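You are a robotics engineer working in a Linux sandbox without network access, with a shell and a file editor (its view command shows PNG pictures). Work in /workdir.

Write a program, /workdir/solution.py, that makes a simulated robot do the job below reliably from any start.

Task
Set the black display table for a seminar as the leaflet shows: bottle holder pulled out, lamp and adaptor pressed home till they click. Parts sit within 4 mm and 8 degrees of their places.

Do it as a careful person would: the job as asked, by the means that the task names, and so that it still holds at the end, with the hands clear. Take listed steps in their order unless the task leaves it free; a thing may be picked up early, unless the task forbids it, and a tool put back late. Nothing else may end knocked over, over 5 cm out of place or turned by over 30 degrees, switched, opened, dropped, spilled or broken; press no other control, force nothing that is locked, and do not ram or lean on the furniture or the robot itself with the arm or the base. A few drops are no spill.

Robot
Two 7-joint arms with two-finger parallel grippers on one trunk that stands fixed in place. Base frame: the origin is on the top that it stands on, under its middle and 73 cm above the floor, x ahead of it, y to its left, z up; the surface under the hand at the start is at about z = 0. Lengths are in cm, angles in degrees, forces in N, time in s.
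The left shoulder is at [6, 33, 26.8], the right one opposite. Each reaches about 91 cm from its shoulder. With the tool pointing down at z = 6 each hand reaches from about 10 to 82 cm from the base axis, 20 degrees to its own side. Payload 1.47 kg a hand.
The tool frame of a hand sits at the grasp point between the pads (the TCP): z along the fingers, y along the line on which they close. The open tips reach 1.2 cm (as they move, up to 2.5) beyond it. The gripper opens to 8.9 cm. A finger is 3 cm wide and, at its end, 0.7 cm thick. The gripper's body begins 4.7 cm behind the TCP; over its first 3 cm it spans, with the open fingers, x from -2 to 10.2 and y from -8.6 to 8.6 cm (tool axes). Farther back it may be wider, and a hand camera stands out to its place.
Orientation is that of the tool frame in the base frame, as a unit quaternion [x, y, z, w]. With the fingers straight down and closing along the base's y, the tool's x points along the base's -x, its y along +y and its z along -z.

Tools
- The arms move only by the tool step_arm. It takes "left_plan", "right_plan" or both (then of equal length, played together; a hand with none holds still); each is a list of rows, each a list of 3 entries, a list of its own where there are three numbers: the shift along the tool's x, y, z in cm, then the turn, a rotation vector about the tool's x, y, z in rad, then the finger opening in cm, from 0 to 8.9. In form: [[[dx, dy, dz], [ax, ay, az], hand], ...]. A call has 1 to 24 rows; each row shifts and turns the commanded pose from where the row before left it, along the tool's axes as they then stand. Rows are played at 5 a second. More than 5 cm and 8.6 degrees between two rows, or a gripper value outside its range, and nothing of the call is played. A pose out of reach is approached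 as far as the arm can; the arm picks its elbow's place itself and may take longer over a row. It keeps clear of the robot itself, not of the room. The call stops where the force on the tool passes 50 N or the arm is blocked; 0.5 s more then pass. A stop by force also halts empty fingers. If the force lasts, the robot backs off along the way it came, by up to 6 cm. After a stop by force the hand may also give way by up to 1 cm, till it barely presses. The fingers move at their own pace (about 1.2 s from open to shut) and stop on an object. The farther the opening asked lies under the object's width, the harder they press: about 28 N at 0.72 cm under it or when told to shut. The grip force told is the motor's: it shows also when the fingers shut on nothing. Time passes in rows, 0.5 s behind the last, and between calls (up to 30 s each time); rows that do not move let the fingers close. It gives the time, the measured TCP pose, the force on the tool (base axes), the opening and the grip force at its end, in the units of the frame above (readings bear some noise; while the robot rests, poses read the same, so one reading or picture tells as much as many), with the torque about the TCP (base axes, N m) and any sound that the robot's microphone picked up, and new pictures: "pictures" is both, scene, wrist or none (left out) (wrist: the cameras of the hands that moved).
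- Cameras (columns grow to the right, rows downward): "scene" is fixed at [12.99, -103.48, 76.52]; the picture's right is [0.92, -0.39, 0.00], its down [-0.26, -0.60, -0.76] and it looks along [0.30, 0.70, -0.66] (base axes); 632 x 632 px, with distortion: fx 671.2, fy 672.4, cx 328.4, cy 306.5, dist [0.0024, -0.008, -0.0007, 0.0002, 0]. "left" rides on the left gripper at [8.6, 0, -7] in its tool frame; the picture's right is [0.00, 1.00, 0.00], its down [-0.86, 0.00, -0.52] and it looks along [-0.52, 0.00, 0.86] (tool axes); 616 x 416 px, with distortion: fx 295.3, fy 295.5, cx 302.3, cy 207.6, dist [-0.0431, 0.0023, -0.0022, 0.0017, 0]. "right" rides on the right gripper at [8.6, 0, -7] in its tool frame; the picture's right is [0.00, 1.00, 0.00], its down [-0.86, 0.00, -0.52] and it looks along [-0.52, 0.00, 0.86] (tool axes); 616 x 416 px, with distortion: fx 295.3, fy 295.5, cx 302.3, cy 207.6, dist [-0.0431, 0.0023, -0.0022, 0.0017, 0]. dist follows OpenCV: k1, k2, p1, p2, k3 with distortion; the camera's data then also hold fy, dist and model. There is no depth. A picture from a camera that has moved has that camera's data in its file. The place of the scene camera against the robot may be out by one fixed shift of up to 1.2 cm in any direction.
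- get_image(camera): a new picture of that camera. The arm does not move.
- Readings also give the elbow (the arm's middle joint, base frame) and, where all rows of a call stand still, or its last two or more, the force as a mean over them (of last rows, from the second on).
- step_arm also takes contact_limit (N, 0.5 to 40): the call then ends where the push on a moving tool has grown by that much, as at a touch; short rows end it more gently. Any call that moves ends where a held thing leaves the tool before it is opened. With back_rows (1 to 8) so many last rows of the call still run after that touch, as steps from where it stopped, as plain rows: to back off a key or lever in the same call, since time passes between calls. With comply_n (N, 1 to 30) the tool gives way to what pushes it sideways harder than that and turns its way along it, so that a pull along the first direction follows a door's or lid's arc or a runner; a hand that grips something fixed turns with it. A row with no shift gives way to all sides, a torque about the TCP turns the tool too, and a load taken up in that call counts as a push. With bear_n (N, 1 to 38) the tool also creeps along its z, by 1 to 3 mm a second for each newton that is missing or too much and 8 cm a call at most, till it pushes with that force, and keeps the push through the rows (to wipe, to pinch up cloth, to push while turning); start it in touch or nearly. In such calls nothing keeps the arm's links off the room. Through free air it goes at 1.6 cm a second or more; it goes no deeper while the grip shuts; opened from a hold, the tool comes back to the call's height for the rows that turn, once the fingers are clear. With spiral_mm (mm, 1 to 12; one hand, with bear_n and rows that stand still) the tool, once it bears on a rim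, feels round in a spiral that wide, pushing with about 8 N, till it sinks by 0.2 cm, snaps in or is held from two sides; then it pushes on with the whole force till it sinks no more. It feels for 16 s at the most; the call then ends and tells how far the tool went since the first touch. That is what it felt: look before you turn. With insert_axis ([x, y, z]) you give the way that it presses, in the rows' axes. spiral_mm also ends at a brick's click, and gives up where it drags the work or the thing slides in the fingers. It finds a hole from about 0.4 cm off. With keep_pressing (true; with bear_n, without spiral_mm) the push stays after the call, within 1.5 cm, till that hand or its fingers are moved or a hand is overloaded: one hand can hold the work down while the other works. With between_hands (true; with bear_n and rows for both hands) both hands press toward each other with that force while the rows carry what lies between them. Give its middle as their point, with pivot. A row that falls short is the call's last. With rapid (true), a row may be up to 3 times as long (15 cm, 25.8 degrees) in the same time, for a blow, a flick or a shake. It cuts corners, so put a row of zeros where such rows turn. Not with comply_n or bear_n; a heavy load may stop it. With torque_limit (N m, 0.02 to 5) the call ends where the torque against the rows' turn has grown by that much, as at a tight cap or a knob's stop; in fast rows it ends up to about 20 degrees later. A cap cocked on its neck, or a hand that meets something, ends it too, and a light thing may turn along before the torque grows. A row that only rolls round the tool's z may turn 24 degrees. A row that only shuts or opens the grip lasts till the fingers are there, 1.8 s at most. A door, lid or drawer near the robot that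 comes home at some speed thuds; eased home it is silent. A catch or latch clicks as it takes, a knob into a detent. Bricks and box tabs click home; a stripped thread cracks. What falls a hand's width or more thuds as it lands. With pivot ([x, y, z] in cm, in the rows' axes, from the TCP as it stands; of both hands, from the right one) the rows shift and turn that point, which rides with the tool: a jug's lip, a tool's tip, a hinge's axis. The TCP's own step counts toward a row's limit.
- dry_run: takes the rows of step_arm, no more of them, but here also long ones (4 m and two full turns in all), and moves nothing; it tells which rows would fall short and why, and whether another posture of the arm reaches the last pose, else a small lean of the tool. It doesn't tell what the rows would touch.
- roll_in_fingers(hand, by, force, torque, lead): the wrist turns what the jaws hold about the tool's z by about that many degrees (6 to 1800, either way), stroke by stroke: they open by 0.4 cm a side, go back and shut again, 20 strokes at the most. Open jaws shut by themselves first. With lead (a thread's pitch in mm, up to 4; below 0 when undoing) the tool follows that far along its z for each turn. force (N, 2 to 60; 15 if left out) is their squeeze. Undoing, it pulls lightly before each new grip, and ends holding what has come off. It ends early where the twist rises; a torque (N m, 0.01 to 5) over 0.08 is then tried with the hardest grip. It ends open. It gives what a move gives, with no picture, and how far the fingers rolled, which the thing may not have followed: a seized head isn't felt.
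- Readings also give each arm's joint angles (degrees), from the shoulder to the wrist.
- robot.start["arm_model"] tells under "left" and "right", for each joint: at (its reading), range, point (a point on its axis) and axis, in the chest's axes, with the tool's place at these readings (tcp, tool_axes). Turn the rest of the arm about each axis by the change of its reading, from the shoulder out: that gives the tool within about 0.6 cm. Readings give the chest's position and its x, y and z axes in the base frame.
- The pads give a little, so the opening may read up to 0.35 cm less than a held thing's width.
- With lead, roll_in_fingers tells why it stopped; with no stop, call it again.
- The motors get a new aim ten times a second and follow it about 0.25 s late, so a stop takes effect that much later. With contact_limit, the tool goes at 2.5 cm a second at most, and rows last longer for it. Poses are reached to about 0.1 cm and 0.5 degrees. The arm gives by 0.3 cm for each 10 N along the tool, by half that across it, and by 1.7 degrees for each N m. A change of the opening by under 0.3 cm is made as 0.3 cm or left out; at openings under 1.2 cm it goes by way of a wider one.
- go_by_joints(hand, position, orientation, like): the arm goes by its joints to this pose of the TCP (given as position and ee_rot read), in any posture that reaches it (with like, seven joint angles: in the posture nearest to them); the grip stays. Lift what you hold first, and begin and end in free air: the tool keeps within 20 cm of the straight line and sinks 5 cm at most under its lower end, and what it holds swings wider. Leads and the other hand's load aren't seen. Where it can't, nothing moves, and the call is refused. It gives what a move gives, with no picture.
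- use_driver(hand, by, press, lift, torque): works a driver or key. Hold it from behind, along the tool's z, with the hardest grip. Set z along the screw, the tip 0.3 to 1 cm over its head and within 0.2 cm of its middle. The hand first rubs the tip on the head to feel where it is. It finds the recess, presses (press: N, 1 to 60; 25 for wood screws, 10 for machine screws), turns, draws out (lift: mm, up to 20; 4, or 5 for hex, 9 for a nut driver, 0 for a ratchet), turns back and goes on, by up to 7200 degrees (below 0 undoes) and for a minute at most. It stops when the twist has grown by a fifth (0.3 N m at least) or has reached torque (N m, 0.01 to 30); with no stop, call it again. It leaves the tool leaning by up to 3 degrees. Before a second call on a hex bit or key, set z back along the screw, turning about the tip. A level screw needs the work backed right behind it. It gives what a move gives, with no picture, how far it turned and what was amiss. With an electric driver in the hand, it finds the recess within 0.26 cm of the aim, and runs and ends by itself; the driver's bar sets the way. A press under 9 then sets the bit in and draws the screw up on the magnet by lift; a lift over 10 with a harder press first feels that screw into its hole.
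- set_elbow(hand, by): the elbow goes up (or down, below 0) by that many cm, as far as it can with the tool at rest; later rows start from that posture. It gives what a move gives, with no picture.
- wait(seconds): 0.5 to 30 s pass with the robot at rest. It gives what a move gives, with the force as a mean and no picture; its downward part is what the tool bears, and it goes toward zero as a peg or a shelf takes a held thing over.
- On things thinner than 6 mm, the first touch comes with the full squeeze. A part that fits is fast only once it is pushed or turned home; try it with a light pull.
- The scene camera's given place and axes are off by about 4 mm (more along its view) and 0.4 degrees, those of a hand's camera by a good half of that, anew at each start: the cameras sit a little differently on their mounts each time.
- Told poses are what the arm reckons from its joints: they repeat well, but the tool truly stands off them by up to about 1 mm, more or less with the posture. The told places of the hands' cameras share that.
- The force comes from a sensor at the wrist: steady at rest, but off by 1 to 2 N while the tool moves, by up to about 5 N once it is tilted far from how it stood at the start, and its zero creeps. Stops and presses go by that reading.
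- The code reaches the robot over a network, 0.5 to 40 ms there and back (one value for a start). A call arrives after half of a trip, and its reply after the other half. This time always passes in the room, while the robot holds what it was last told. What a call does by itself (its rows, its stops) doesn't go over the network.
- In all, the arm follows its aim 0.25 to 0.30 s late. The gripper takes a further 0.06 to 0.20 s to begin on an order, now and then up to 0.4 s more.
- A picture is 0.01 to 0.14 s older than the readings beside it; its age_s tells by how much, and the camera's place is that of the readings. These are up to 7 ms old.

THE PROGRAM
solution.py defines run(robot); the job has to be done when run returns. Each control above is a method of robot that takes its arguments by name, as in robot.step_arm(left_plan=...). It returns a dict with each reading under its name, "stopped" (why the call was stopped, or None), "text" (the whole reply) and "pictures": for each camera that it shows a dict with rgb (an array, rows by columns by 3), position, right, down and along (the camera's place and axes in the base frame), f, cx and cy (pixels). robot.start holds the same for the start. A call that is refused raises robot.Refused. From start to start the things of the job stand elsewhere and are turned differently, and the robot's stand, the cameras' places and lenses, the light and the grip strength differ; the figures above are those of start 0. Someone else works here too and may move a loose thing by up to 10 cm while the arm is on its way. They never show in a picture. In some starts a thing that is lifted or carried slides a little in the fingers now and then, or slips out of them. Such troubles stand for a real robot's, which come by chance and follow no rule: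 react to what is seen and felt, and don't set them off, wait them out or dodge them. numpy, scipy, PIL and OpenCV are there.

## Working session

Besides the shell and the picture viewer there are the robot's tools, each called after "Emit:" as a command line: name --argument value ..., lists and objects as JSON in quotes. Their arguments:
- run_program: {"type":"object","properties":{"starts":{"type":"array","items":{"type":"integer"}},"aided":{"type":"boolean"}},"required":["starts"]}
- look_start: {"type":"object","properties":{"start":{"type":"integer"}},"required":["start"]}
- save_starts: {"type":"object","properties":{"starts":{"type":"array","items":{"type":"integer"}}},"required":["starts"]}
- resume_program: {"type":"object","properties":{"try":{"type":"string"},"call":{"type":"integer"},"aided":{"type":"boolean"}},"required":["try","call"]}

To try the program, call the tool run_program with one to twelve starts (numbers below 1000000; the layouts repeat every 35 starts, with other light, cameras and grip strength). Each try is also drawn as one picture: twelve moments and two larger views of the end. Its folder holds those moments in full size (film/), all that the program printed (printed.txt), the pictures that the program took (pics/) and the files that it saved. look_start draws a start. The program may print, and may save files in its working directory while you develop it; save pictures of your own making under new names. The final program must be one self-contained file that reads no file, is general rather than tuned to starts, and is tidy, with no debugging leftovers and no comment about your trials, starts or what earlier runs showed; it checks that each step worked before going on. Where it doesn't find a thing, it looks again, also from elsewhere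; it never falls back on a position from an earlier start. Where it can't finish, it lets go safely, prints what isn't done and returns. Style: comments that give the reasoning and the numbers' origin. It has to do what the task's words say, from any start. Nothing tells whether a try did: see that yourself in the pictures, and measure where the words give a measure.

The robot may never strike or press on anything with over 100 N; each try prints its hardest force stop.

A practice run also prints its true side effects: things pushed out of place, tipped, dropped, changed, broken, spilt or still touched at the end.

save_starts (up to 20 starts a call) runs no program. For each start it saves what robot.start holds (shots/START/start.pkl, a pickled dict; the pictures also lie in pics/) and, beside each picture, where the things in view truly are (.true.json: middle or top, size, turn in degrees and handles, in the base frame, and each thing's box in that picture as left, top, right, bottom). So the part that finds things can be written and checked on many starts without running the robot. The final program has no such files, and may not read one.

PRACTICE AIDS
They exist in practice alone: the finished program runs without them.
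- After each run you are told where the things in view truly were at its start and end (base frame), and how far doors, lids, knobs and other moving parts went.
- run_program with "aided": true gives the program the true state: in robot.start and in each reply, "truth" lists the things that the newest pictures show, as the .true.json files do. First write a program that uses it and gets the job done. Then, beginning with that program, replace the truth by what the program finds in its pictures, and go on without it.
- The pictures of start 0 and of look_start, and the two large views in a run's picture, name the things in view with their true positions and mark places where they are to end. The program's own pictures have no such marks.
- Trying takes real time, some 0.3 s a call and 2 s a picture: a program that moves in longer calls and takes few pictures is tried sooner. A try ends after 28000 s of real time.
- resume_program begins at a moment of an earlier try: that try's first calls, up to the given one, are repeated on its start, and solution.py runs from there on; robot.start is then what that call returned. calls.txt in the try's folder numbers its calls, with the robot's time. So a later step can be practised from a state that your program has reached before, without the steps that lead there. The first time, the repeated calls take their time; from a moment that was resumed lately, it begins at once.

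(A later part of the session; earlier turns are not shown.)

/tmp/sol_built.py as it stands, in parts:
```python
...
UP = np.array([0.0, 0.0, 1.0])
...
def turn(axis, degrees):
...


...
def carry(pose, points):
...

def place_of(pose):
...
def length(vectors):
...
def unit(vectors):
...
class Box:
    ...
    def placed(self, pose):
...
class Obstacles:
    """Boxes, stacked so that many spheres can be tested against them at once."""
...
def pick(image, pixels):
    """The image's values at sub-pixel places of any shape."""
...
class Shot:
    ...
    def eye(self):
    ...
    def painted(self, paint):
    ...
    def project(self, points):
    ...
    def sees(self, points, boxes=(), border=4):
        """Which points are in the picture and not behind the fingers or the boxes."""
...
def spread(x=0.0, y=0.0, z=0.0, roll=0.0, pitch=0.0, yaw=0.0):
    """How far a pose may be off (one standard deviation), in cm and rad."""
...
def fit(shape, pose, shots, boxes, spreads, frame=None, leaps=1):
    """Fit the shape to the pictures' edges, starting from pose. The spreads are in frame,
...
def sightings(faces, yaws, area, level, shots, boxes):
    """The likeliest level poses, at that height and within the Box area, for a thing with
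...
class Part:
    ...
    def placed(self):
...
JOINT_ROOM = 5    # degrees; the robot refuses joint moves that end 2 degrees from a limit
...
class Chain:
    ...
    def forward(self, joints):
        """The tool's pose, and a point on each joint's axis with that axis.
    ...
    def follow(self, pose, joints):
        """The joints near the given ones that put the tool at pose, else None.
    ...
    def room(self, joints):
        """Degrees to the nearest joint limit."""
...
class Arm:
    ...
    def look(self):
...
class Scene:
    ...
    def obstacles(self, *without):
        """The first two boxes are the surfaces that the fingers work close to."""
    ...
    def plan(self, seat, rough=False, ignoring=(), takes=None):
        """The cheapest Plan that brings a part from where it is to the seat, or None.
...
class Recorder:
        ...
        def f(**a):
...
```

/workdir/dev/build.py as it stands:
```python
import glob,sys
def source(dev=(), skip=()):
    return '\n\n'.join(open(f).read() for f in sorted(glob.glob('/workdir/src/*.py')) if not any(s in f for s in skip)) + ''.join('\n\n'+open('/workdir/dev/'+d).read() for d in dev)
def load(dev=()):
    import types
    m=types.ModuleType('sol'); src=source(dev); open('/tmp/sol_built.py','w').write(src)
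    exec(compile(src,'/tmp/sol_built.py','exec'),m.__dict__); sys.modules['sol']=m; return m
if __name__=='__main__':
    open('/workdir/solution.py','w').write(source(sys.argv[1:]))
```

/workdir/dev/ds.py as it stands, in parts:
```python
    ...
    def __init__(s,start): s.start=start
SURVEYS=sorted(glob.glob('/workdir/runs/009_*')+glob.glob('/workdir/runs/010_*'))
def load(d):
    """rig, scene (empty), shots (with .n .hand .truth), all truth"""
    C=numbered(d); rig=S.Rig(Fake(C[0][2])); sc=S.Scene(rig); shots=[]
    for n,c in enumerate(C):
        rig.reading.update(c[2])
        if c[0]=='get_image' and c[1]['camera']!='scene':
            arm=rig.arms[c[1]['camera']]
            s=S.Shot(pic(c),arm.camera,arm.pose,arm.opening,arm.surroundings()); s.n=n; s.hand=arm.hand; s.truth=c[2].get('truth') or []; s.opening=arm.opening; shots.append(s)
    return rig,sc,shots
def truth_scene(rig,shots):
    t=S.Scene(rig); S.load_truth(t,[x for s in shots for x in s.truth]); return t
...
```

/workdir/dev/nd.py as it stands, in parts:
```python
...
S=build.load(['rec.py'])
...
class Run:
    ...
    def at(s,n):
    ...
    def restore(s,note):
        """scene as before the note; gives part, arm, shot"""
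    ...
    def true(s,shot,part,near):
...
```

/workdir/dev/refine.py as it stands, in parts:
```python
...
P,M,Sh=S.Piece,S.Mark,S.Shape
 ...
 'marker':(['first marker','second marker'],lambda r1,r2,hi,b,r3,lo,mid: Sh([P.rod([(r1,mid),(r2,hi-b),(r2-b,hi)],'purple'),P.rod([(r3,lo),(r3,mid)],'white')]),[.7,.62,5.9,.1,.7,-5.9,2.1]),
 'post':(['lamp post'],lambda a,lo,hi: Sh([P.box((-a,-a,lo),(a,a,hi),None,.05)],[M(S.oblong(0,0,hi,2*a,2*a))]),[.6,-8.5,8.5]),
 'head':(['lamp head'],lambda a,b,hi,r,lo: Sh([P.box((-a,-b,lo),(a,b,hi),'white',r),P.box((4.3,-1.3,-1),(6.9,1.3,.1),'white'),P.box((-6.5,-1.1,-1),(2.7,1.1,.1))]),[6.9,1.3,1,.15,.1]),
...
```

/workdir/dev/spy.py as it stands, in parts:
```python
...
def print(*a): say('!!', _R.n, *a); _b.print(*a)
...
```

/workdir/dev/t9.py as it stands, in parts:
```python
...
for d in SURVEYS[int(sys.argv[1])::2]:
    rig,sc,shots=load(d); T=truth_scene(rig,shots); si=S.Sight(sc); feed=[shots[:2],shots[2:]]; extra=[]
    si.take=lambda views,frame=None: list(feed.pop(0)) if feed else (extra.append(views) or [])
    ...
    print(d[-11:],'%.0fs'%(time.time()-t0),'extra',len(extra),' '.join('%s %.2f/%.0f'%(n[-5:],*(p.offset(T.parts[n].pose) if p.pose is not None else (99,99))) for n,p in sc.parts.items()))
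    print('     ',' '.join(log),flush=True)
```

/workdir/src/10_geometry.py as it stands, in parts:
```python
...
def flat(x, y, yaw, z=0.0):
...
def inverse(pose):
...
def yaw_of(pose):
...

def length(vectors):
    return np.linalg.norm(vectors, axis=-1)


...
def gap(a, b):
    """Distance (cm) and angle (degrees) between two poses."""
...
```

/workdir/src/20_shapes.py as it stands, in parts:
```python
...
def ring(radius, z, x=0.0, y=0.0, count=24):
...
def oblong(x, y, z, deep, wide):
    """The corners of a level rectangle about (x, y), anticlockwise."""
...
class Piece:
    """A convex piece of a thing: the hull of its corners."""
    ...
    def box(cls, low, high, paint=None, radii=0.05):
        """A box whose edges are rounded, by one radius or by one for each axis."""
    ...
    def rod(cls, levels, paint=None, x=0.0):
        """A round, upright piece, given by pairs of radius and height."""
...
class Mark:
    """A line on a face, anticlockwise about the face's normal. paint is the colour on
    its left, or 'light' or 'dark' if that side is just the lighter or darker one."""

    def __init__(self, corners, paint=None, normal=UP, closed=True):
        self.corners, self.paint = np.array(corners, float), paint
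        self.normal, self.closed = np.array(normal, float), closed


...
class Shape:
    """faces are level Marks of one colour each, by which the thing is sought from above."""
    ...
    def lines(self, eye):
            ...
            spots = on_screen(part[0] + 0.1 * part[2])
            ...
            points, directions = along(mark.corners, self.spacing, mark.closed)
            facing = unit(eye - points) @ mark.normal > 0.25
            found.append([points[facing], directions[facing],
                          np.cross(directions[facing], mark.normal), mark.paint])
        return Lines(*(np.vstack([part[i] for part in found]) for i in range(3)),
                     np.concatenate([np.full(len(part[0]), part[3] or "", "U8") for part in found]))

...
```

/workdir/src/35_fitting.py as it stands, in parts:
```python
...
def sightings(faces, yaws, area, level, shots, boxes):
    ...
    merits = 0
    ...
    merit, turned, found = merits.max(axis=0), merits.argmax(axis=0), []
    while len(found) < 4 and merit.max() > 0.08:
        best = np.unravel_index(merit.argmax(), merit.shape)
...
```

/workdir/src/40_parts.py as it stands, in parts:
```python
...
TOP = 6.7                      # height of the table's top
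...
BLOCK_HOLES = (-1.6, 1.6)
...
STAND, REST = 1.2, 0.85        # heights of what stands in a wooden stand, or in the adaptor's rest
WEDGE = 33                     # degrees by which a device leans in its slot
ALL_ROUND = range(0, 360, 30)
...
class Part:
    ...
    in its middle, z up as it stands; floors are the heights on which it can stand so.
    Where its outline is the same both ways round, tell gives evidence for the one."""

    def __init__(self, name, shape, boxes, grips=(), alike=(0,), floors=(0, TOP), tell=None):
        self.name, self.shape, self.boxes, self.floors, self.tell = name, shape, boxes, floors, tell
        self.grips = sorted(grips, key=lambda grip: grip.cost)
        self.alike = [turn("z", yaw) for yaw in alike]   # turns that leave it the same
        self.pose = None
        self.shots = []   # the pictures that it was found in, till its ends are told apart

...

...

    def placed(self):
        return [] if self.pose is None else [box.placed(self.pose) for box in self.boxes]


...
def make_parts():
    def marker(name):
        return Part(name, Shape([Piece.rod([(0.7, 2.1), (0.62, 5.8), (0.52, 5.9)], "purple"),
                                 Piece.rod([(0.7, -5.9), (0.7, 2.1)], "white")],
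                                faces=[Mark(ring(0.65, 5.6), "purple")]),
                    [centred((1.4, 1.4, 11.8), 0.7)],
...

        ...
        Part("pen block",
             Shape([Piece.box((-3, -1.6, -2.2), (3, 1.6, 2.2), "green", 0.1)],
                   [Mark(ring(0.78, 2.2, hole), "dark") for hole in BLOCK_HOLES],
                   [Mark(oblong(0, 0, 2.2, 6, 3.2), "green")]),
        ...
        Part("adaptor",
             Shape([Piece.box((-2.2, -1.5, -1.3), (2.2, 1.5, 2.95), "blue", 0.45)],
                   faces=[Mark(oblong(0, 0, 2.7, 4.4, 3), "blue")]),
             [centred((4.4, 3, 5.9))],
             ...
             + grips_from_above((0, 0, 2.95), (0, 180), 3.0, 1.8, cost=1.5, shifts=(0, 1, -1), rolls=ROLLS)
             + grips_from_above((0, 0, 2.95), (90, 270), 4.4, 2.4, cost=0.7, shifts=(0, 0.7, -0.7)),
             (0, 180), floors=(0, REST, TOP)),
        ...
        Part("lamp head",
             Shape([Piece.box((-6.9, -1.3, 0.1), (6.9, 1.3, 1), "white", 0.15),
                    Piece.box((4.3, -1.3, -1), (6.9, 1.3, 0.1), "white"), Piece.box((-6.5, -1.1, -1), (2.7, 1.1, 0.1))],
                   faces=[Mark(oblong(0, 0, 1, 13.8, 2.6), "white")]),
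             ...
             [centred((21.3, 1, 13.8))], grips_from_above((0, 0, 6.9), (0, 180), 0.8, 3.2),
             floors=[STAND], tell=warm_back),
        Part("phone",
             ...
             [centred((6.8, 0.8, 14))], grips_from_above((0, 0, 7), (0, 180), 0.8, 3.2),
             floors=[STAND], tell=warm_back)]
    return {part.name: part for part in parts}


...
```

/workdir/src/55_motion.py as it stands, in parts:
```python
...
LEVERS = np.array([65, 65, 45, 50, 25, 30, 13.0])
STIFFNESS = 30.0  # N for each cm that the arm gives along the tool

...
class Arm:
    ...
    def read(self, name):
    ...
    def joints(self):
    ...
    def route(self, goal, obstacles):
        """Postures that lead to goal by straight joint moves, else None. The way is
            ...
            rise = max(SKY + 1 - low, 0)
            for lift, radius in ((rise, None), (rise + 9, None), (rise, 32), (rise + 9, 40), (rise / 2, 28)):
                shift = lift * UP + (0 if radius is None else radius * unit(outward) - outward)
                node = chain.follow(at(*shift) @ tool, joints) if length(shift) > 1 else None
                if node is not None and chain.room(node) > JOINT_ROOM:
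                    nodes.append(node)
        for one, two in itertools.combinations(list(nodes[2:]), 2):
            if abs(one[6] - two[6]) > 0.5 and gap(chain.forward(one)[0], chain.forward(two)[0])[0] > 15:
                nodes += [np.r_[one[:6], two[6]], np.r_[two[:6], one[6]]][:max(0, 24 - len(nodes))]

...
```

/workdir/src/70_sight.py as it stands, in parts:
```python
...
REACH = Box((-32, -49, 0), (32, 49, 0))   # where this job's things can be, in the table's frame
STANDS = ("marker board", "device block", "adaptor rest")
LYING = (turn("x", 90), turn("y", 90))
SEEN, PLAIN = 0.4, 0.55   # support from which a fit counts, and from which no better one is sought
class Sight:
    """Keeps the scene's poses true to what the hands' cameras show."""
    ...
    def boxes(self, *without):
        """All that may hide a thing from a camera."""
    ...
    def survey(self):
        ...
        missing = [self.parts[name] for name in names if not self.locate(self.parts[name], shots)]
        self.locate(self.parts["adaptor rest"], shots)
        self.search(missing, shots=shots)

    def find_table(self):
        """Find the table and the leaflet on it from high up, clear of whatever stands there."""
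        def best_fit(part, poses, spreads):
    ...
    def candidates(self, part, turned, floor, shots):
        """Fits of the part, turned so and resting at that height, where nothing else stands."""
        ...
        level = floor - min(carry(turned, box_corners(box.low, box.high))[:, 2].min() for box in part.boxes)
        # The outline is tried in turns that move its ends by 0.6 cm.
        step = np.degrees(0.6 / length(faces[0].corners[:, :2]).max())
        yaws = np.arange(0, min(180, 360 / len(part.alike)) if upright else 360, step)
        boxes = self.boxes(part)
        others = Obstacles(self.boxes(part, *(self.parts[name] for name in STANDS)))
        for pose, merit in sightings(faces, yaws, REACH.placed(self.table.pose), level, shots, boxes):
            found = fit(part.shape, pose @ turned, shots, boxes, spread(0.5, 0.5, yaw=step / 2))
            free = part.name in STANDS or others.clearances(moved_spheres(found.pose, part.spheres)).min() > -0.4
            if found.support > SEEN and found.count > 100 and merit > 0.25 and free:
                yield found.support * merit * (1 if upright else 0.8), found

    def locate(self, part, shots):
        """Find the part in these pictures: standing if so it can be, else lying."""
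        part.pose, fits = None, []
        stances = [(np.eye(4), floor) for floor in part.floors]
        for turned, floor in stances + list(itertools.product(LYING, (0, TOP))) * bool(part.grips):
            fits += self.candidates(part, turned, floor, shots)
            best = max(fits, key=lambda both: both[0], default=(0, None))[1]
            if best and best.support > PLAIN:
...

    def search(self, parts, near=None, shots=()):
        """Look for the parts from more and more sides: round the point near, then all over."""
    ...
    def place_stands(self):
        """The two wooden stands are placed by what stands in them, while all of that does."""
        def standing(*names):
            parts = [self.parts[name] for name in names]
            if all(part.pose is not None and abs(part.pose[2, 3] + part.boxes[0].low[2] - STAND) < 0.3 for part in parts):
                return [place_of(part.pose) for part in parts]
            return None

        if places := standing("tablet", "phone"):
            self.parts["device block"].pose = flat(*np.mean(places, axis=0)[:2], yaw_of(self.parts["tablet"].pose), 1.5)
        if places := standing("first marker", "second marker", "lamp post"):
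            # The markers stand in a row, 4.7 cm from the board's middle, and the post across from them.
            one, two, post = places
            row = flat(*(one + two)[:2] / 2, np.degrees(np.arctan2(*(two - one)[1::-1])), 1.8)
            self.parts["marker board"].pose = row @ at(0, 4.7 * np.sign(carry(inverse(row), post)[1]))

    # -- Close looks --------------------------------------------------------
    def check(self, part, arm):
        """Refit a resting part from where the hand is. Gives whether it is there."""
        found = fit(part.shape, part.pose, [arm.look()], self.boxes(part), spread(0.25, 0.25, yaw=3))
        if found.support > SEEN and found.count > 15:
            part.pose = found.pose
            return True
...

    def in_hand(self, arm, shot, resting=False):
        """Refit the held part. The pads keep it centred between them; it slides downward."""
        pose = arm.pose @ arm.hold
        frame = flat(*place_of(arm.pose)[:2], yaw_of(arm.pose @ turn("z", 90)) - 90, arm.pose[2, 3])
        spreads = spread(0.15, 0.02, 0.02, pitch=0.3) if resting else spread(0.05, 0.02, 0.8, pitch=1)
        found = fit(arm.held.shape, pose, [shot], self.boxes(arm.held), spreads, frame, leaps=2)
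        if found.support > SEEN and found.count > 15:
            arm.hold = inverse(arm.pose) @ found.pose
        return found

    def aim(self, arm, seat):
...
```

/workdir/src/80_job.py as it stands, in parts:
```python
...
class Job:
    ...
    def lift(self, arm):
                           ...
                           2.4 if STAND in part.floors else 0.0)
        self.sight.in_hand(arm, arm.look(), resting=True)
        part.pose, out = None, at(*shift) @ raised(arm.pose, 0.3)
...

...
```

View /workdir/v/a.png

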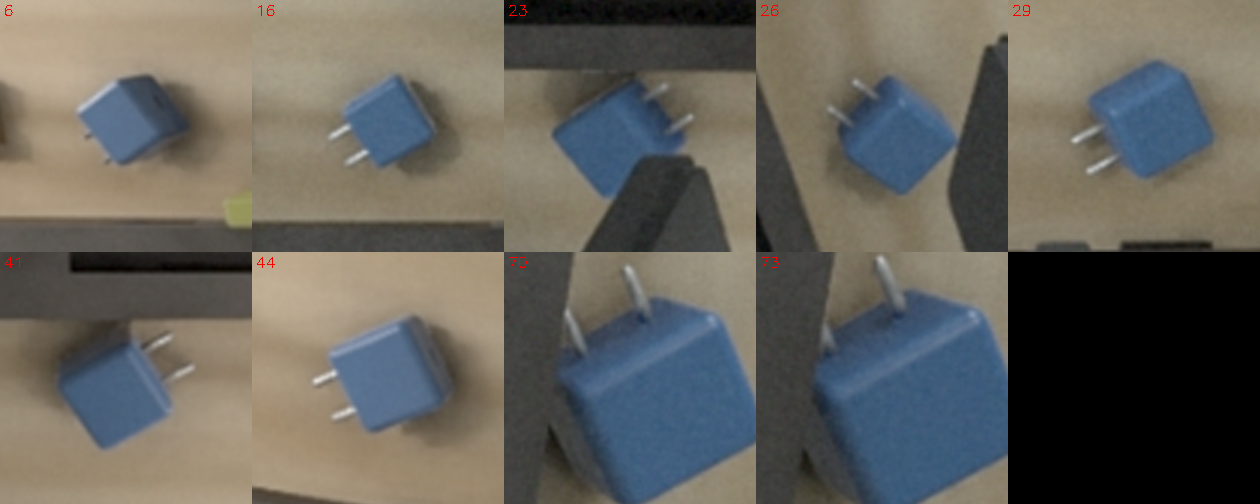

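```bash
cd /workdir && python3 - <<'E'
def sub(p,*pairs):
    s=open(p).read()
    for a,b in zip(pairs[::2],pairs[1::2]):
        assert s.count(a)==1,(p,a,s.count(a))
        s=s.replace(a,b)
    open(p,'w').write(s)
open('dev/ed.py','w').write('''def sub(p,*pairs):
    p='/workdir/src/'+p if not p.startswith('/') else p
    s=open(p).read()
    for a,b in zip(pairs[::2],pairs[1::2]):
        assert s.count(a)==1,(p,a,s.count(a))
        s=s.replace(a,b)
    open(p,'w').write(s)
''')
sub('src/20_shapes.py',
'''    """A line on a face, anticlockwise about the face's normal. paint is the colour on
    its left, or 'light' or 'dark' if that side is just the lighter or darker one."""

    def __init__(self, corners, paint=None, normal=UP, closed=True):
        self.corners, self.paint = np.array(corners, float), paint
        self.normal, self.closed = np.array(normal, float), closed
''','''    """A line on a face, anticlockwise about the face's normal; without a normal, a band
    round a rod. paint is the colour on its left, or 'light' or 'dark' if that side is
    just the lighter or darker one."""

    def __init__(self, corners, paint=None, normal=UP, closed=True):
        self.corners, self.paint = np.array(corners, float), paint
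        self.normal, self.closed = normal, closed
''',
'''            facing = unit(eye - points) @ mark.normal > 0.25
            found.append([points[facing], directions[facing],
                          np.cross(directions[facing], mark.normal), mark.paint])
''','''            normals = unit(points * [1, 1, 0]) if mark.normal is None else np.tile(mark.normal, (len(points), 1))
            facing = (unit(eye - points) * normals).sum(axis=1) > 0.25
            found.append([points[facing], directions[facing], np.cross(directions, normals)[facing], mark.paint])
''')
sub('src/40_parts.py',
'''Shape([Piece.rod([(0.7, 2.1), (0.62, 5.8), (0.52, 5.9)], "purple"),
                                 Piece.rod([(0.7, -5.9), (0.7, 2.1)], "white")],
                                faces=[Mark(ring(0.65, 5.6), "purple")]),''',
'''Shape([Piece.rod([(0.68, 2.1), (0.66, 5.74), (0.54, 5.86)], "purple"),
                                 Piece.rod([(0.7, -5.85), (0.7, 2.1)], "white")],
                                [Mark(ring(0.7, 2.1), "purple", normal=None)], [Mark(ring(0.65, 5.6), "purple")]),''',
'''Piece.box((-3, -1.6, -2.2), (3, 1.6, 2.2), "green", 0.1)],
                   [Mark(ring(0.78, 2.2, hole), "dark") for hole in BLOCK_HOLES],''',
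'''Piece.box((-3, -1.6, -2.2), (3, 1.6, 2.15), "green", 0.1)],
                   [Mark(ring(0.73, 2.15, hole), "dark") for hole in BLOCK_HOLES],''',
'''Shape([Piece.box((-2.2, -1.5, -1.3), (2.2, 1.5, 2.95), "blue", 0.45)],
                   faces=[Mark(oblong(0, 0, 2.7, 4.4, 3), "blue")]),''',
'''Shape([Piece.box((-2.15, -1.47, -1.25), (2.15, 1.47, 2.97), "blue", 0.5)]
                   + [Piece.rod([(0.2, -2.95), (0.2, -1.25)], "light", x) for x in (-0.95, 0.95)],
                   [Mark(oblong(0, 0, 2.98, 0.82, 0.28), "dark")], [Mark(oblong(0, 0, 2.7, 4.4, 3), "blue")]),''',
"(90, 270), 4.4, 2.4, cost=0.7","(90, 270), 4.4, 2.8, cost=0.7",
"Piece.box((-6.9, -1.3, 0.1), (6.9, 1.3, 1), \"white\", 0.15)","Piece.box((-6.9, -1.3, 0.2), (6.9, 1.3, 1), \"white\", 0.15)",
"(6.9, 1.3, 0.1), \"white\"), Piece.box((-6.5, -1.1, -1), (2.7, 1.1, 0.1))","(6.9, 1.3, 0.2), \"white\"), Piece.box((-6.5, -1.1, -1), (2.7, 1.1, 0.2))",
'''    Where its outline is the same both ways round, tell gives evidence for the one."""

    def __init__(self, name, shape, boxes, grips=(), alike=(0,), floors=(0, TOP), tell=None):
        self.name, self.shape, self.boxes, self.floors, self.tell = name, shape, boxes, floors, tell
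''','''    Where its outline is the same both ways round, tell gives evidence for the one.
    The hand that takes an edgewise part cannot see where it stands along its x."""

    def __init__(self, name, shape, boxes, grips=(), alike=(0,), floors=(0, TOP), tell=None, edgewise=False):
        self.name, self.shape, self.boxes, self.floors = name, shape, boxes, floors
        self.tell, self.edgewise = tell, edgewise
''',
'''             floors=[STAND], tell=warm_back),''','''             floors=[STAND], tell=warm_back, edgewise=True),''',
'''             floors=[STAND], tell=warm_back)]''','''             floors=[STAND], tell=warm_back, edgewise=True)]''')
sub('src/55_motion.py',
'''            for lift, radius in ((rise, None), (rise + 9, None), (rise, 32), (rise + 9, 40), (rise / 2, 28)):
                shift = lift * UP + (0 if radius is None else radius * unit(outward) - outward)
                node = chain.follow(at(*shift) @ tool, joints) if length(shift) > 1 else None
                if node is not None and chain.room(node) > JOINT_ROOM:
                    nodes.append(node)
''','''            for lift, radius in ((rise, None), (rise + 9, None), (rise, 32), (rise + 9, 40), (rise / 2, 28)):
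                shift = lift * UP + (0 if radius is None else radius * unit(outward) - outward)
                node = chain.follow(at(*shift) @ tool, joints) if length(shift) > 1 else None
                if node is not None and chain.room(node) > JOINT_ROOM:
                    nodes.append(node)
            nodes.append(np.r_[chain.sense * np.arctan2(outward[1], outward[0]), TUCKED, joints[6]])
''',
'''STIFFNESS = 30.0''','''# Joints 2 to 6 with the hand down, 30 cm out from the shoulder and 45 cm high: it swings over all.
TUCKED = np.radians([-28, 0, 104, 0, 104])
STIFFNESS = 30.0''',
"[:max(0, 24 - len(nodes))]","[:max(0, 26 - len(nodes))]")
E
cd dev && export OMP_NUM_THREADS=1 OPENBLAS_NUM_THREADS=1 && cat > t11.py <<'E'
from nd import *
R=Run('015_start67'); part,arm,shot=R.restore(R.notes[-1]); R.at(115)
sc=R.sc; p=sc.plan(sc.seats['second marker']); a=p.arm
for b in sc.arms: print(b.chain.forward(np.r_[0,S.TUCKED,0])[0][:3], b.chain.shoulder)
t0=time.time(); w=a.route(p.joints,sc.obstacles()); print(time.time()-t0); print(np.degrees(w))
E
python3 t11.py
cat >> refine.py <<'E'
E
python3 - <<'E'
from ed import sub
sub('/workdir/dev/refine.py'," 'post':(",""" 'band':(['first marker','second marker'],lambda r,z: Sh(marks=[M(S.ring(r,z),'purple',normal=None)],spacing=.15),[.7,2.1]),
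 'post':(""")
E
python3 refine.py band '015_*'
```

```text
[[ 1.    0.    0.   35.8 ]
 [ 0.   -1.   -0.   33.02]
 [ 0.    0.   -1.   46.28]] [ 5.97 33.01 26.81]
[[  1.     0.    -0.    35.83]
 [  0.    -1.    -0.   -32.98]
 [ -0.     0.    -1.    46.28]] [  5.99 -32.99  26.81]
0.9673571586608887
[[  36.13  -28.      0.    104.      0.    104.     65.88]
 [  36.15    0.23    0.    119.26   -0.     60.52 -127.89]]
band 54 0.61 -> 0.62 [0.7  2.14]
```

```bash
cd /workdir/dev && export OMP_NUM_THREADS=1 OPENBLAS_NUM_THREADS=1 && python3 - <<'E'
from ed import sub
sub('70_sight.py',
'''        yaws = np.arange(0, min(180, 360 / len(part.alike)) if upright else 360, step)
''','''        yaws = np.arange(0, min(180, 360 / len(part.alike)), step)
''',
'''        # The outline is tried in turns''','''        # A face does not tell to which side of it the rest of a lying part is.
        middle = faces[0].corners.mean(axis=0) * [1, 1, 0]
        sides = [at(*middle) @ turn("z", yaw) @ at(*-middle) for yaw in ([0] if upright else range(0, 360, 90))]
        # The outline is tried in turns''',
'''            found = fit(part.shape, pose @ turned, shots, boxes, spread(0.5, 0.5, yaw=step / 2))
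''','''            if merit < 0.25:
                break
            found = max((fit(part.shape, pose @ side @ turned, shots, boxes, spread(0.5, 0.5, yaw=step / 2))
                         for side in sides), key=lambda found: found.support * (found.count > 100))
''',
"found.count > 100 and merit > 0.25 and free","found.count > 100 and free",
'''        stances = [(np.eye(4), floor) for floor in part.floors]
        for turned, floor in stances + list(itertools.product(LYING, (0, TOP))) * bool(part.grips):
            fits += self.candidates(part, turned, floor, shots)
            best''','''        for turns, floors in [([np.eye(4)], part.floors)] + [(LYING, (0, TOP))] * bool(part.grips):
            for turned, floor in itertools.product(turns, floors):
                fits += self.candidates(part, turned, floor, shots)
            best''',
"yaws = np.arange(0, min(180, 360 / len(part.alike)), step)","yaws = np.arange(0, min(180, 360 / len(part.alike)) if upright else 360, step)")
E
cat > t13.py <<'E'
from nd import *
import ds; S=ds.S
d=glob.glob('/workdir/runs/'+sys.argv[1])[0]
rig,sc,shots=ds.load(d); shots=shots[:10]; si=S.Sight(sc); feed=[shots[:2],shots[2:]]
si.take=lambda views,frame=None: list(feed.pop(0)) if feed else []
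try: si.survey()
except S.Trouble as e: print(e)
T=ds.truth_scene(rig,shots); part=sc.parts[sys.argv[2]]; tp=T.parts[part.name].pose; print('true',S.place_of(tp),'found',part.pose is not None and S.place_of(part.pose))
part.pose=None; bx=si.boxes(part)
for floor in part.floors:
  for pose,m in S.sightings(part.shape.faces,[0,30,60],S.REACH.placed(sc.table.pose),floor-part.boxes[0].low[2],shots,bx): print(S.place_of(pose),m,S.fit(part.shape,pose,shots,bx,S.spread(.5,.5,yaw=15))[1:])
for t in S.LYING:
  for fl in (0,S.TOP): print([(round(m,2),S.place_of(f.pose),f[1:]) for m,f in si.candidates(part,t,fl,shots)])
print('at truth',S.fit(part.shape,tp,shots,bx,S.spread(.5,.5,yaw=15))[1:])
top=S.carry(tp,part.shape.faces[0].corners.mean(0))
print([(s.n,bool(s.sees(top,bx)[0]),round(float(S.pick(s.painted(part.shape.faces[0].paint),s.project(top[None]))[0]),2)) for s in shots])
E
python3 t13.py 015_start47 'lamp post'
```

```text
true [54.  11.4  9.7] found [ 21.23 -66.37   0.6 ]
[ 54.7  -40.17   9.7 ] 0.4576091381833371 (0.495140274365743, 78)
[0.23 7.11 9.7 ] 0.44416520720853947 (0.24879606642021135, 336)
[ 23.19 -63.9    9.7 ] 0.43097546227121103 (0.3028380631088129, 424)
[0.72 0.11 9.7 ] 0.4261900751379628 (0.2812485891073698, 122)
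[(np.float64(0.13), array([ 22.86, -66.37,   0.6 ]), (0.4858284134228632, 421)), (np.float64(0.12), array([ 26.48, -66.37,   0.6 ]), (0.4572771017029971, 416)), (np.float64(0.13), array([ 20.29, -66.37,   0.6 ]), (0.4833039857756675, 425)), (np.float64(0.11), array([ 29.27, -66.37,   0.6 ]), (0.42293354825605456, 383))]
[]
[(np.float64(0.13), array([ 21.23, -66.37,   0.6 ]), (0.4795267014046082, 426)), (np.float64(0.13), array([ 23.61, -66.37,   0.6 ]), (0.48175302487061017, 417)), (np.float64(0.13), array([ 18.96, -66.38,   0.6 ]), (0.4809993038238848, 425)), (np.float64(0.12), array([ 26.52, -66.37,   0.6 ]), (0.45438816441305, 409))]
[]
at truth (0.505300914388217, 361)
[(7, False, 1.0), (16, False, 0.0), (20, False, 1.0), (23, False, 0.46), (26, False, 1.0), (29, False, 0.1), (39, True, 1.0), (42, False, 0.0), (45, False, 0.0), (48, False, 0.0)]
```

```bash
cd /workdir/dev && python3 - <<'E'
import json,glob,numpy as np
out=[];dev=[]
for i in range(35):
    th=[t for f in glob.glob(f'/workdir/shots/{i}/pics/*.true.json') for t in json.load(open(f))['things']]
    by={t['name']:t for t in th}; ms={tuple(t['centre'][:2]) for t in th if t['name']=='board marker'}
    def rel(b,p):
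        a=np.radians(b['yaw']); d=np.array(p[:2])-b['centre'][:2]; return [d@[np.cos(a),np.sin(a)],d@[-np.sin(a),np.cos(a)]]
    if len(ms)==2 and 'marker board' in by:
        b=by['marker board']; r=sorted(rel(b,m) for m in ms); out.append([*r[0],*r[1],*rel(b,by['lamp post']['centre']),(by['lamp post']['yaw']-b['yaw']+45)%90-45])
    if 'device block' in by:
        b=by['device block']; dev.append([*rel(b,by['display tablet']['centre']),*rel(b,by['phone']['centre']),(by['display tablet']['yaw']-b['yaw']+180)%360-180,(by['phone']['yaw']-b['yaw']+180)%360-180])
np.set_printoptions(precision=2,suppress=True)
for o in (out,dev): o=np.array(o); print(len(o),o.mean(0),o.std(0),o.min(0),o.max(0),sep='\n')
E
```

```text
35
[-3.2  -4.71  2.81 -4.7   3.01  4.5   0.  ]
[0.05 0.05 0.04 0.04 0.04 0.05 0.  ]
[-3.29 -4.8   2.73 -4.77  2.92  4.41  0.  ]
[-3.1  -4.62  2.88 -4.63  3.08  4.6   0.  ]
18
[-2.43  0.01  2.31 -0.01 90.   90.  ]
[0.03 0.04 0.04 0.03 0.   0.  ]
[-2.52 -0.08  2.22 -0.06 90.   90.  ]
[-2.38  0.08  2.38  0.08 90.   90.  ]
```

```bash
cd /workdir/dev && export OMP_NUM_THREADS=1 OPENBLAS_NUM_THREADS=1 && python3 - <<'E'
from ed import sub
sub('40_parts.py',
'''WEDGE = 33 ''','''POST_ON_BOARD = (3.0, 4.5)     # from the board's middle; the two markers stand about (-0.2, -4.7)
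WEDGE = 33 ''',
'''    def placed(self):
        return [] if''','''    def stands_at(self, floor):
        return self.pose is not None and self.pose[2, 2] > 0.9 and abs(self.pose[2, 3] + self.boxes[0].low[2] - floor) < 0.3

    def placed(self):
        return [] if''')
sub('70_sight.py',
'''        for pose, merit in sightings(faces, yaws, REACH.placed(self.table.pose), level, shots, boxes):
            if merit < 0.25:
                break
''','''        seen = sightings(faces, yaws, REACH.placed(self.table.pose), level, shots, boxes)
        if upright and part.name == "lamp post":
            # It is thin and grey, and easily missed; but it shares a board with the markers.
            seen += [(board @ at(*POST_ON_BOARD, level - board[2, 3]), 0.7) for board in self.boards()]
        for pose, merit in seen:
''',
'''            if found.support > SEEN and found.count > 100 and free:
                yield found.support * merit * (1 if upright else 0.8), found
''','''            # Pale edges lie about everywhere, so a lying part has to show plainly.
            if found.support > (SEEN if upright else PLAIN) and found.count > 100 and free:
                yield found.support * merit, found
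''',
'''        """The two wooden stands are placed by what stands in them, while all of that does."""
        def standing(*names):
            parts = [self.parts[name] for name in names]
            if all(part.pose is not None and abs(part.pose[2, 3] + part.boxes[0].low[2] - STAND) < 0.3 for part in parts):
                return [place_of(part.pose) for part in parts]
            return None

        if places := standing("tablet", "phone"):
            self.parts["device block"].pose = flat(*np.mean(places, axis=0)[:2], yaw_of(self.parts["tablet"].pose), 1.5)
        if places := standing("first marker", "second marker", "lamp post"):
            # The markers stand in a row, 4.7 cm from the board's middle, and the post across from them.
            one, two, post = places
            row = flat(*(one + two)[:2] / 2, np.degrees(np.arctan2(*(two - one)[1::-1])), 1.8)
            self.parts["marker board"].pose = row @ at(0, 4.7 * np.sign(carry(inverse(row), post)[1]))
''','''        """The wooden stands are placed by what stands in them, while all of that does."""
        tablet, phone, post, adaptor = (self.parts[name] for name in ("tablet", "phone", "lamp post", "adaptor"))
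        if tablet.stands_at(STAND) and phone.stands_at(STAND):
            x, y, _ = place_of(tablet.pose + phone.pose) / 2
            self.parts["device block"].pose = flat(x, y, yaw_of(tablet.pose), 1.5)
        if post.stands_at(STAND) and (boards := self.boards()):
            self.parts["marker board"].pose = min(boards, key=lambda board: gap(board, post.pose)[0])
        if adaptor.stands_at(REST):
            self.parts["adaptor rest"].pose = flat(*place_of(adaptor.pose)[:2], yaw_of(adaptor.pose), 1.25)

    def boards(self):
        """The two ways in which the marker board may lie under both markers."""
        markers = self.parts["first marker"], self.parts["second marker"]
        if not all(marker.stands_at(STAND) for marker in markers):
            return []
        one, two = (place_of(marker.pose) for marker in markers)
        row = flat(*(one + two)[:2] / 2, np.degrees(np.arctan2(*(two - one)[1::-1])), 1.8)
        return [row @ turn("z", yaw) @ at(0.2, 4.7) for yaw in (0, 180)]
''',
'''        others = Obstacles(self.boxes(part, *(self.parts[name] for name in STANDS)))
''','''        others = Obstacles(self.boxes(part, *(self.parts[name] for name in STANDS if part.grips)))
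''',
"free = part.name in STANDS or others","free = others",
'''        self.locate(self.parts["adaptor rest"], shots)
        self.search(missing, shots=shots)
''','''        self.search(missing, shots=shots)
        if self.parts["adaptor rest"].pose is None:
            self.locate(self.parts["adaptor rest"], shots)
''',
'''        found = fit(part.shape, part.pose, [arm.look()], self.boxes(part), spread(0.25, 0.25, yaw=3))
''','''        found = fit(part.shape, part.pose, [arm.look()], self.boxes(part),
                    spread(0 if part.edgewise else 0.25, 0.25, yaw=3), level_frame(part.pose))
''',
'''    def in_hand(self, arm, shot, resting=False):
        """Refit the held part. The pads keep it centred between them; it slides downward."""
        pose = arm.pose @ arm.hold
        frame = flat(*place_of(arm.pose)[:2], yaw_of(arm.pose @ turn("z", 90)) - 90, arm.pose[2, 3])
        spreads = spread(0.15, 0.02, 0.02, pitch=0.3) if resting else spread(0.05, 0.02, 0.8, pitch=1)
        found = fit(arm.held.shape, pose, [shot], self.boxes(arm.held), spreads, frame, leaps=2)
        if found.support > SEEN and found.count > 15:
            arm.hold = inverse(arm.pose) @ found.pose
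        return found
''','''    def fit_held(self, arm, shot, spreads, leaps):
        """Fit the held part. The pads keep it centred and square between them."""
        frame = level_frame(arm.pose @ turn("z", 90)) @ turn("z", -90)
        return fit(arm.held.shape, arm.pose @ arm.hold, [shot], self.boxes(arm.held), spreads, frame, leaps)

    def settle_hold(self, arm):
        """See where along the pads the part is, while it still rests at a known height."""
        found = self.fit_held(arm, arm.look(), spread(0 if arm.held.edgewise else 0.1, 0.02), leaps=0)
        if found.support > SEEN and found.count > 15:
            arm.hold = inverse(arm.pose) @ found.pose

    def in_hand(self, arm, shot):
        """See whether the part has slid down in the fingers. One picture tells depth
        poorly, so that is believed only where it fits clearly better."""
        firm = self.fit_held(arm, shot, spread(0.02, 0.02, 0.02), leaps=0)
        slid = self.fit_held(arm, shot, spread(0 if arm.held.edgewise else 0.05, 0.02, 0.8, pitch=1), leaps=2)
        if slid.support > max(SEEN, firm.support + 0.1) and slid.count > 15:
            arm.hold = inverse(arm.pose) @ slid.pose
''')
sub('35_fitting.py',"merit.max() > 0.08","merit.max() > 0.25")
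sub('10_geometry.py','''def length(vectors):''','''def level_frame(pose):
    """The upright frame at the pose whose x lies under the pose's x."""
    return flat(pose[0, 3], pose[1, 3], yaw_of(pose), pose[2, 3])


def length(vectors):''')
sub('80_job.py',"self.sight.in_hand(arm, arm.look(), resting=True)","self.sight.settle_hold(arm)")
s=open('/workdir/dev/ds.py').read()
s=s.replace("glob.glob('/workdir/runs/010_*'))","glob.glob('/workdir/runs/010_*')+glob.glob('/workdir/runs/015_*'))").replace("    return rig,sc,shots\n","    return rig,sc,shots\n",1)
open('/workdir/dev/ds.py','w').write(s)
s=open('/workdir/dev/t9.py').read()
s=s.replace("rig,sc,shots=load(d); T=truth_scene(rig,shots);","rig,sc,shots=load(d); T=truth_scene(rig,shots); shots=shots[:10] if '015' in d else shots;")
s=s.replace("    print('     ',' '.join(log),flush=True)","    print('     ',*[S.place_of(S.inverse(T.parts[n].pose)@sc.parts[n].pose)[:2] for n in ('tablet','phone')],' '.join(l for l in log if 'tell' not in l and l[-1]!=':'),flush=True)")
open('/workdir/dev/t9.py','w').write(s)
E
(python3 t9.py 0 > /tmp/a0.txt 2>&1 & python3 t9.py 1 > /tmp/a1.txt 2>&1; wait; cat /tmp/a0.txt /tmp/a1.txt | cut -c1-330)
```

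```text
/009_start0 24s extra 0 table 0.08/0 aflet 0.14/0 older 0.08/0 board 0.05/1 block 0.05/90  rest 0.06/0 block 0.04/1 arker 0.04/0 arker 0.05/0 aptor 0.09/0  post 0.10/3  head 0.13/0 ottle 0.04/0 ablet 0.18/0 phone 0.09/0
      [ 0.03 -0.18] [0.08 0.04] ablet@1.2:0.49*0.78 phone@1.2:0.41*1.00 ottle@0:0.69*0.95 arker@1.2:0.55*0.74,0.54*0.67 arker@1.2:0.54*0.72  post@1.2:0.53*0.57 block@0:0.60*0.71  head@0:0.83*0.85 aptor@0:0.64*0.83 aptor@0.85:0.49*0.47  rest@0:0.66*0.72
010_start35 43s extra 0 table 0.08/0 aflet 0.06/0 older 0.07/0 board 0.11/0 block 0.02/90  rest 0.07/0 block 0.06/1 arker 0.07/0 arker 0.09/0 aptor 0.10/1  post 0.18/1  head 0.06/0 ottle 0.07/0 ablet 0.14/0 phone 0.04/0
      [-0.02 -0.14] [0.01 0.04] ablet@1.2:0.48*0.77 phone@1.2:0.41*1.00 ottle@0:0.69*0.88 arker@1.2:0.56*0.73,0.54*0.71 arker@1.2:0.54*0.74  post@1.2:0.54*0.52 block@0:0.62*0.67  head@0:0.81*0.76 aptor@0:0.64*0.75 aptor@0.85:0.51*0.48  rest@0:0.57*0.70
010_start37 28s extra 0 table 0.07/0 aflet 0.10/0 older 0.07/0 board 0.05/0 block 0.05/90  rest 0.11/0 block 0.06/0 arker 0.11/0 arker 0.07/0 aptor 0.08/1  post 0.11/3  head 0.12/0 ottle 0.15/0 ablet 0.04/0 phone 0.02/0
      [-0.02 -0.03] [-0.   -0.02] ablet@1.2:0.50*0.76 phone@1.2:0.41*0.99 ottle@0:0.69*0.95 arker@1.2:0.65*0.75,0.63*0.71 arker@1.2:0.63*0.71  post@1.2:0.81*0.64 block@0:0.65*0.79  head@0:0.82*0.87 aptor@0:0.64*0.68 aptor@0.85:0.53*0.42  rest@0:0.65*0.71
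010_start39 31s extra 4 table 0.11/0 aflet 0.04/0 older 0.08/0 board 0.09/0 block 0.12/90  rest 0.11/0 block 0.11/1 arker 0.06/0 arker 0.06/0 aptor 0.10/1  post 0.10/0  head 0.08/0 ottle 0.07/0 ablet 0.08/0 phone 0.15/0
      [-0.08 -0.03] [-0.15  0.01] ablet@1.2:0.50*0.76 phone@1.2:0.41*0.98 ottle@0:0.71*0.95 arker@1.2:0.64*0.79,0.61*0.69 arker@1.2:0.61*0.72  post@1.2:0.71*0.83 block@0:0.58*0.69  head@0:0.82*0.87 aptor@0:0.65*0.80 aptor@0.85:0.51*0.49  rest@0:0.60*0.74
010_start41 30s extra 0 table 0.06/0 aflet 0.12/0 older 0.07/0 board 0.05/0 block 0.11/90  rest 0.06/0 block 0.03/0 arker 0.08/0 arker 0.05/0 aptor 0.08/1  post 0.05/2  head 0.12/0 ottle 0.10/0 ablet 0.14/0 phone 0.14/1
      [ 0.06 -0.13] [ 0.1  -0.09] ablet@1.2:0.50*0.75 phone@1.2:0.43*0.98 ottle@0:0.73*0.94 arker@1.2:0.60*0.73,0.48*0.66 arker@1.2:0.48*0.66  post@1.2:0.54*0.74 block@0:0.70*0.79  head@0:0.81*0.80 aptor@0:0.64*0.77 aptor@0.85:0.49*0.43  rest@0:0.57*0.71
010_start43 28s extra 4 table 0.11/0 aflet 0.19/0 older 0.12/0 board 0.07/0 block 0.13/90  rest 0.06/0 block 0.11/1 arker 0.08/0 arker 0.12/0 aptor 0.15/0  post 0.07/0  head 0.07/0 ottle 0.11/0 ablet 0.21/0 phone 0.16/0
      [ 0.07 -0.2 ] [-0.   -0.16] ablet@1.2:0.45*0.84 phone@1.2:0.39*0.98 ottle@0:0.72*0.87 arker@1.2:0.62*0.73,0.58*0.72 arker@1.2:0.58*0.79  post@1.2:0.61*0.78 block@0:0.59*0.70  head@0:0.82*0.90 aptor@0:0.68*0.80 aptor@0.85:0.59*0.59  rest@0:0.60*0.75
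010_start45 29s extra 4 table 0.13/0 aflet 0.12/0 older 0.11/0 board 0.04/0 block 0.10/90  rest 0.09/0 block 0.01/1 arker 0.01/0 arker 0.05/0 aptor 0.05/0  post 0.11/1  head 0.11/0 ottle 0.11/0 ablet 0.22/0 phone 0.06/1
      [-0.12 -0.18] [-0.05 -0.02] ablet@1.2:0.65*0.91 phone@1.2:0.40*0.95 ottle@0:0.69*0.99 arker@1.2:0.63*0.75,0.62*0.74 arker@1.2:0.62*0.73  post@1.2:0.77*0.64 block@0:0.69*0.74  head@0:0.84*0.83 aptor@0:0.62*0.80 aptor@0.85:0.50*0.40  rest@0:0.60*0.75
015_start47 43s extra 4 table 0.05/0 aflet 0.16/0 older 0.05/0 board 0.03/0 block 0.15/90  rest 0.12/0 block 29.71/28 arker 0.02/0 arker 0.03/0 aptor 36.45/78  post 0.12/2  head 0.07/0 ottle 0.17/0 ablet 0.09/0 phone 0.10/0
      [0.02 0.09] [0.06 0.08] ablet@1.2:0.49*0.84 phone@1.2:0.44*0.98 ottle@0:0.72*0.94 arker@1.2:0.60*0.73,0.53*0.61 arker@1.2:0.53*0.68  post@1.2:0.70*0.51 block@0:0.65*0.77  head@0:0.83*0.85 aptor@0:0.63*0.77 aptor@0.85:0.52*0.48  rest@0:0.60*0.67
015_start67 35s extra 0 table 0.09/0 aflet 0.03/0 older 0.10/0 board 0.07/0 block 0.05/90  rest 0.10/0 block 30.13/12 arker 0.12/0 arker 0.06/0 aptor 0.04/90  post 0.05/0  head 0.07/0 ottle 0.11/0 ablet 0.04/0 phone 0.09/0
      [ 0.02 -0.04] [-0.08  0.03] ablet@1.2:0.58*0.82 phone@1.2:0.43*0.99 ottle@0:0.69*0.98 arker@1.2:0.62*0.74,0.50*0.72 arker@1.2:0.50*0.74  post@1.2:0.54*0.66 block@0:0.65*0.72  head@0:0.82*0.86 aptor@0:0.75*0.82  rest@0:0.62*0.68
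/009_start8 28s extra 4 table 0.06/0 aflet 0.10/0 older 0.04/0 board 0.03/0 block 0.06/90  rest 0.06/0 block 0.05/0 arker 0.06/0 arker 0.08/0 aptor 0.12/1  post 0.05/0  head 0.07/0 ottle 0.09/0 ablet 0.12/0 phone 0.07/0
      [ 0.04 -0.11] [-0.01 -0.07] ablet@1.2:0.48*0.79 phone@1.2:0.39*0.97 ottle@0:0.73*0.89 arker@1.2:0.57*0.72,0.48*0.67 arker@1.2:0.48*0.81  post@1.2:0.59*0.70 block@0:0.62*0.65  head@0:0.84*0.89 aptor@0:0.65*0.77 aptor@0.85:0.56*0.54  rest@0:0.70*0.72
010_start36 28s extra 0 table 0.10/0 aflet 0.05/0 older 0.07/0 board 0.08/0 block 0.08/90  rest 0.12/0 block 0.12/0 arker 0.12/0 arker 0.12/0 aptor 0.08/0  post 0.09/1  head 0.20/0 ottle 0.08/0 ablet 0.13/0 phone 0.08/0
      [-0.07 -0.12] [-0.08  0.01] ablet@1.2:0.42*0.83 phone@1.2:0.44*0.98 ottle@0:0.72*0.89 arker@1.2:0.61*0.70,0.56*0.65 arker@1.2:0.56*0.71  post@1.2:0.67*0.63 block@0:0.63*0.72  head@0:0.81*0.80 aptor@0:0.66*0.66 aptor@0.85:0.56*0.48  rest@0:0.55*0.71
010_start38 27s extra 4 table 0.10/0 aflet 0.15/0 older 0.10/0 board 0.12/0 block 0.07/90  rest 0.07/0 block 0.07/0 arker 0.12/0 arker 0.17/0 aptor 0.10/0  post 0.14/2  head 0.14/180 ottle 0.10/0 ablet 0.13/0 phone 0.11/0
      [ 0.03 -0.12] [ 0.01 -0.11] ablet@1.2:0.54*0.83 phone@1.2:0.41*0.99 ottle@0:0.74*0.93 arker@1.2:0.62*0.74,0.57*0.67 arker@1.2:0.57*0.76  post@1.2:0.63*0.66 block@0:0.67*0.76  head@0:0.78*0.89 aptor@0:0.55*0.63 aptor@0.85:0.45*0.44  rest@0:0.55*0.65
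010_start40 29s extra 0 table 0.05/0 aflet 0.14/0 older 0.07/0 board 0.08/0 block 0.07/90  rest 0.09/0 block 0.03/1 arker 0.05/0 arker 0.02/0 aptor 0.12/0  post 0.07/2  head 0.08/1 ottle 0.05/0 ablet 0.11/0 phone 0.13/0
      [-0.04 -0.1 ] [0.01 0.13] ablet@1.2:0.53*0.79 phone@1.2:0.40*0.98 ottle@0:0.71*0.92 arker@1.2:0.61*0.72,0.53*0.59 arker@1.2:0.53*0.67  post@1.2:0.61*0.69 block@0:0.65*0.76  head@0:0.83*0.86 aptor@0:0.56*0.70  rest@0:0.56*0.80
010_start42 29s extra 0 table 0.15/0 aflet 0.16/0 older 0.15/0 board 0.03/0 block 0.15/90  rest 0.12/1 block 0.10/0 arker 0.04/0 arker 0.07/0 aptor 0.06/1  post 0.06/1  head 0.22/0 ottle 0.07/0 ablet 0.24/0 phone 0.19/1
      [ 0.12 -0.21] [ 0.18 -0.06] ablet@1.2:0.56*0.87 phone@1.2:0.45*0.95 ottle@0:0.75*0.97 arker@1.2:0.66*0.75,0.62*0.72 arker@1.2:0.62*0.72  post@1.2:0.64*0.60 block@0:0.72*0.75  head@0:0.80*0.79 aptor@0:0.66*0.86 aptor@0.85:0.54*0.52  rest@0:0.63*0.74
010_start44 30s extra 0 table 0.10/0 aflet 0.06/0 older 0.07/0 board 0.13/0 block 0.09/90  rest 0.12/1 block 0.02/0 arker 0.10/0 arker 0.04/0 aptor 0.05/0  post 0.14/1  head 0.20/0 ottle 0.08/0 ablet 0.13/0 phone 0.09/0
      [-0.11 -0.07] [-0.09 -0.02] ablet@1.2:0.47*0.82 phone@1.2:0.41*0.99 ottle@0:0.55*0.85 arker@1.2:0.62*0.70,0.59*0.71 arker@1.2:0.59*0.77  post@1.2:0.70*0.62 block@0:0.71*0.74  head@0:0.82*0.87 aptor@0:0.64*0.68 aptor@0.85:0.51*0.44  rest@0:0.52*0.69
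010_start46 29s extra 4 table 0.16/0 aflet 0.11/0 older 0.19/0 board 0.15/0 block 0.09/90  rest 0.13/0 block 0.13/0 arker 0.19/0 arker 0.22/0 aptor 0.16/1  post 0.20/1  head 0.17/0 ottle 0.18/0 ablet 0.26/0 phone 0.10/1
      [ 0.1  -0.24] [ 0.01 -0.1 ] ablet@1.2:0.57*0.86 phone@1.2:0.42*0.96 ottle@0:0.70*0.98 arker@1.2:0.60*0.76,0.47*0.63 arker@1.2:0.47*0.64  post@1.2:0.63*0.63,0.70*0.43 block@0:0.57*0.66  head@0:0.80*0.85 aptor@0:0.67*0.77 aptor@0.85:0.56*0.47  rest@0:0.59*0.66
015_start61 25s extra 0 table 8.56/0 aflet 0.15/0 older 8.58/0 board 0.17/0 block 0.07/90  rest 0.07/1 block 22.82/49 arker 0.15/0 arker 0.16/0 aptor 14.71/4  post 61.65/17  head 33.05/136 ottle 9.12/0 ablet 30.96/79 phone 18.79/79
      [-30.73  -1.93] [-18.32  -2.54] ablet@1.2:0.56*0.79 phone@1.2:0.43*0.97 ottle@0:0.70*0.90 arker@1.2:0.61*0.67,0.46*0.66 arker@1.2:0.46*0.67  post@1.2:0.55*0.55 block@0:0.64*0.67  head@0:0.82*0.83 aptor@0:0.74*0.59 aptor@0.85:0.66*0.89
```

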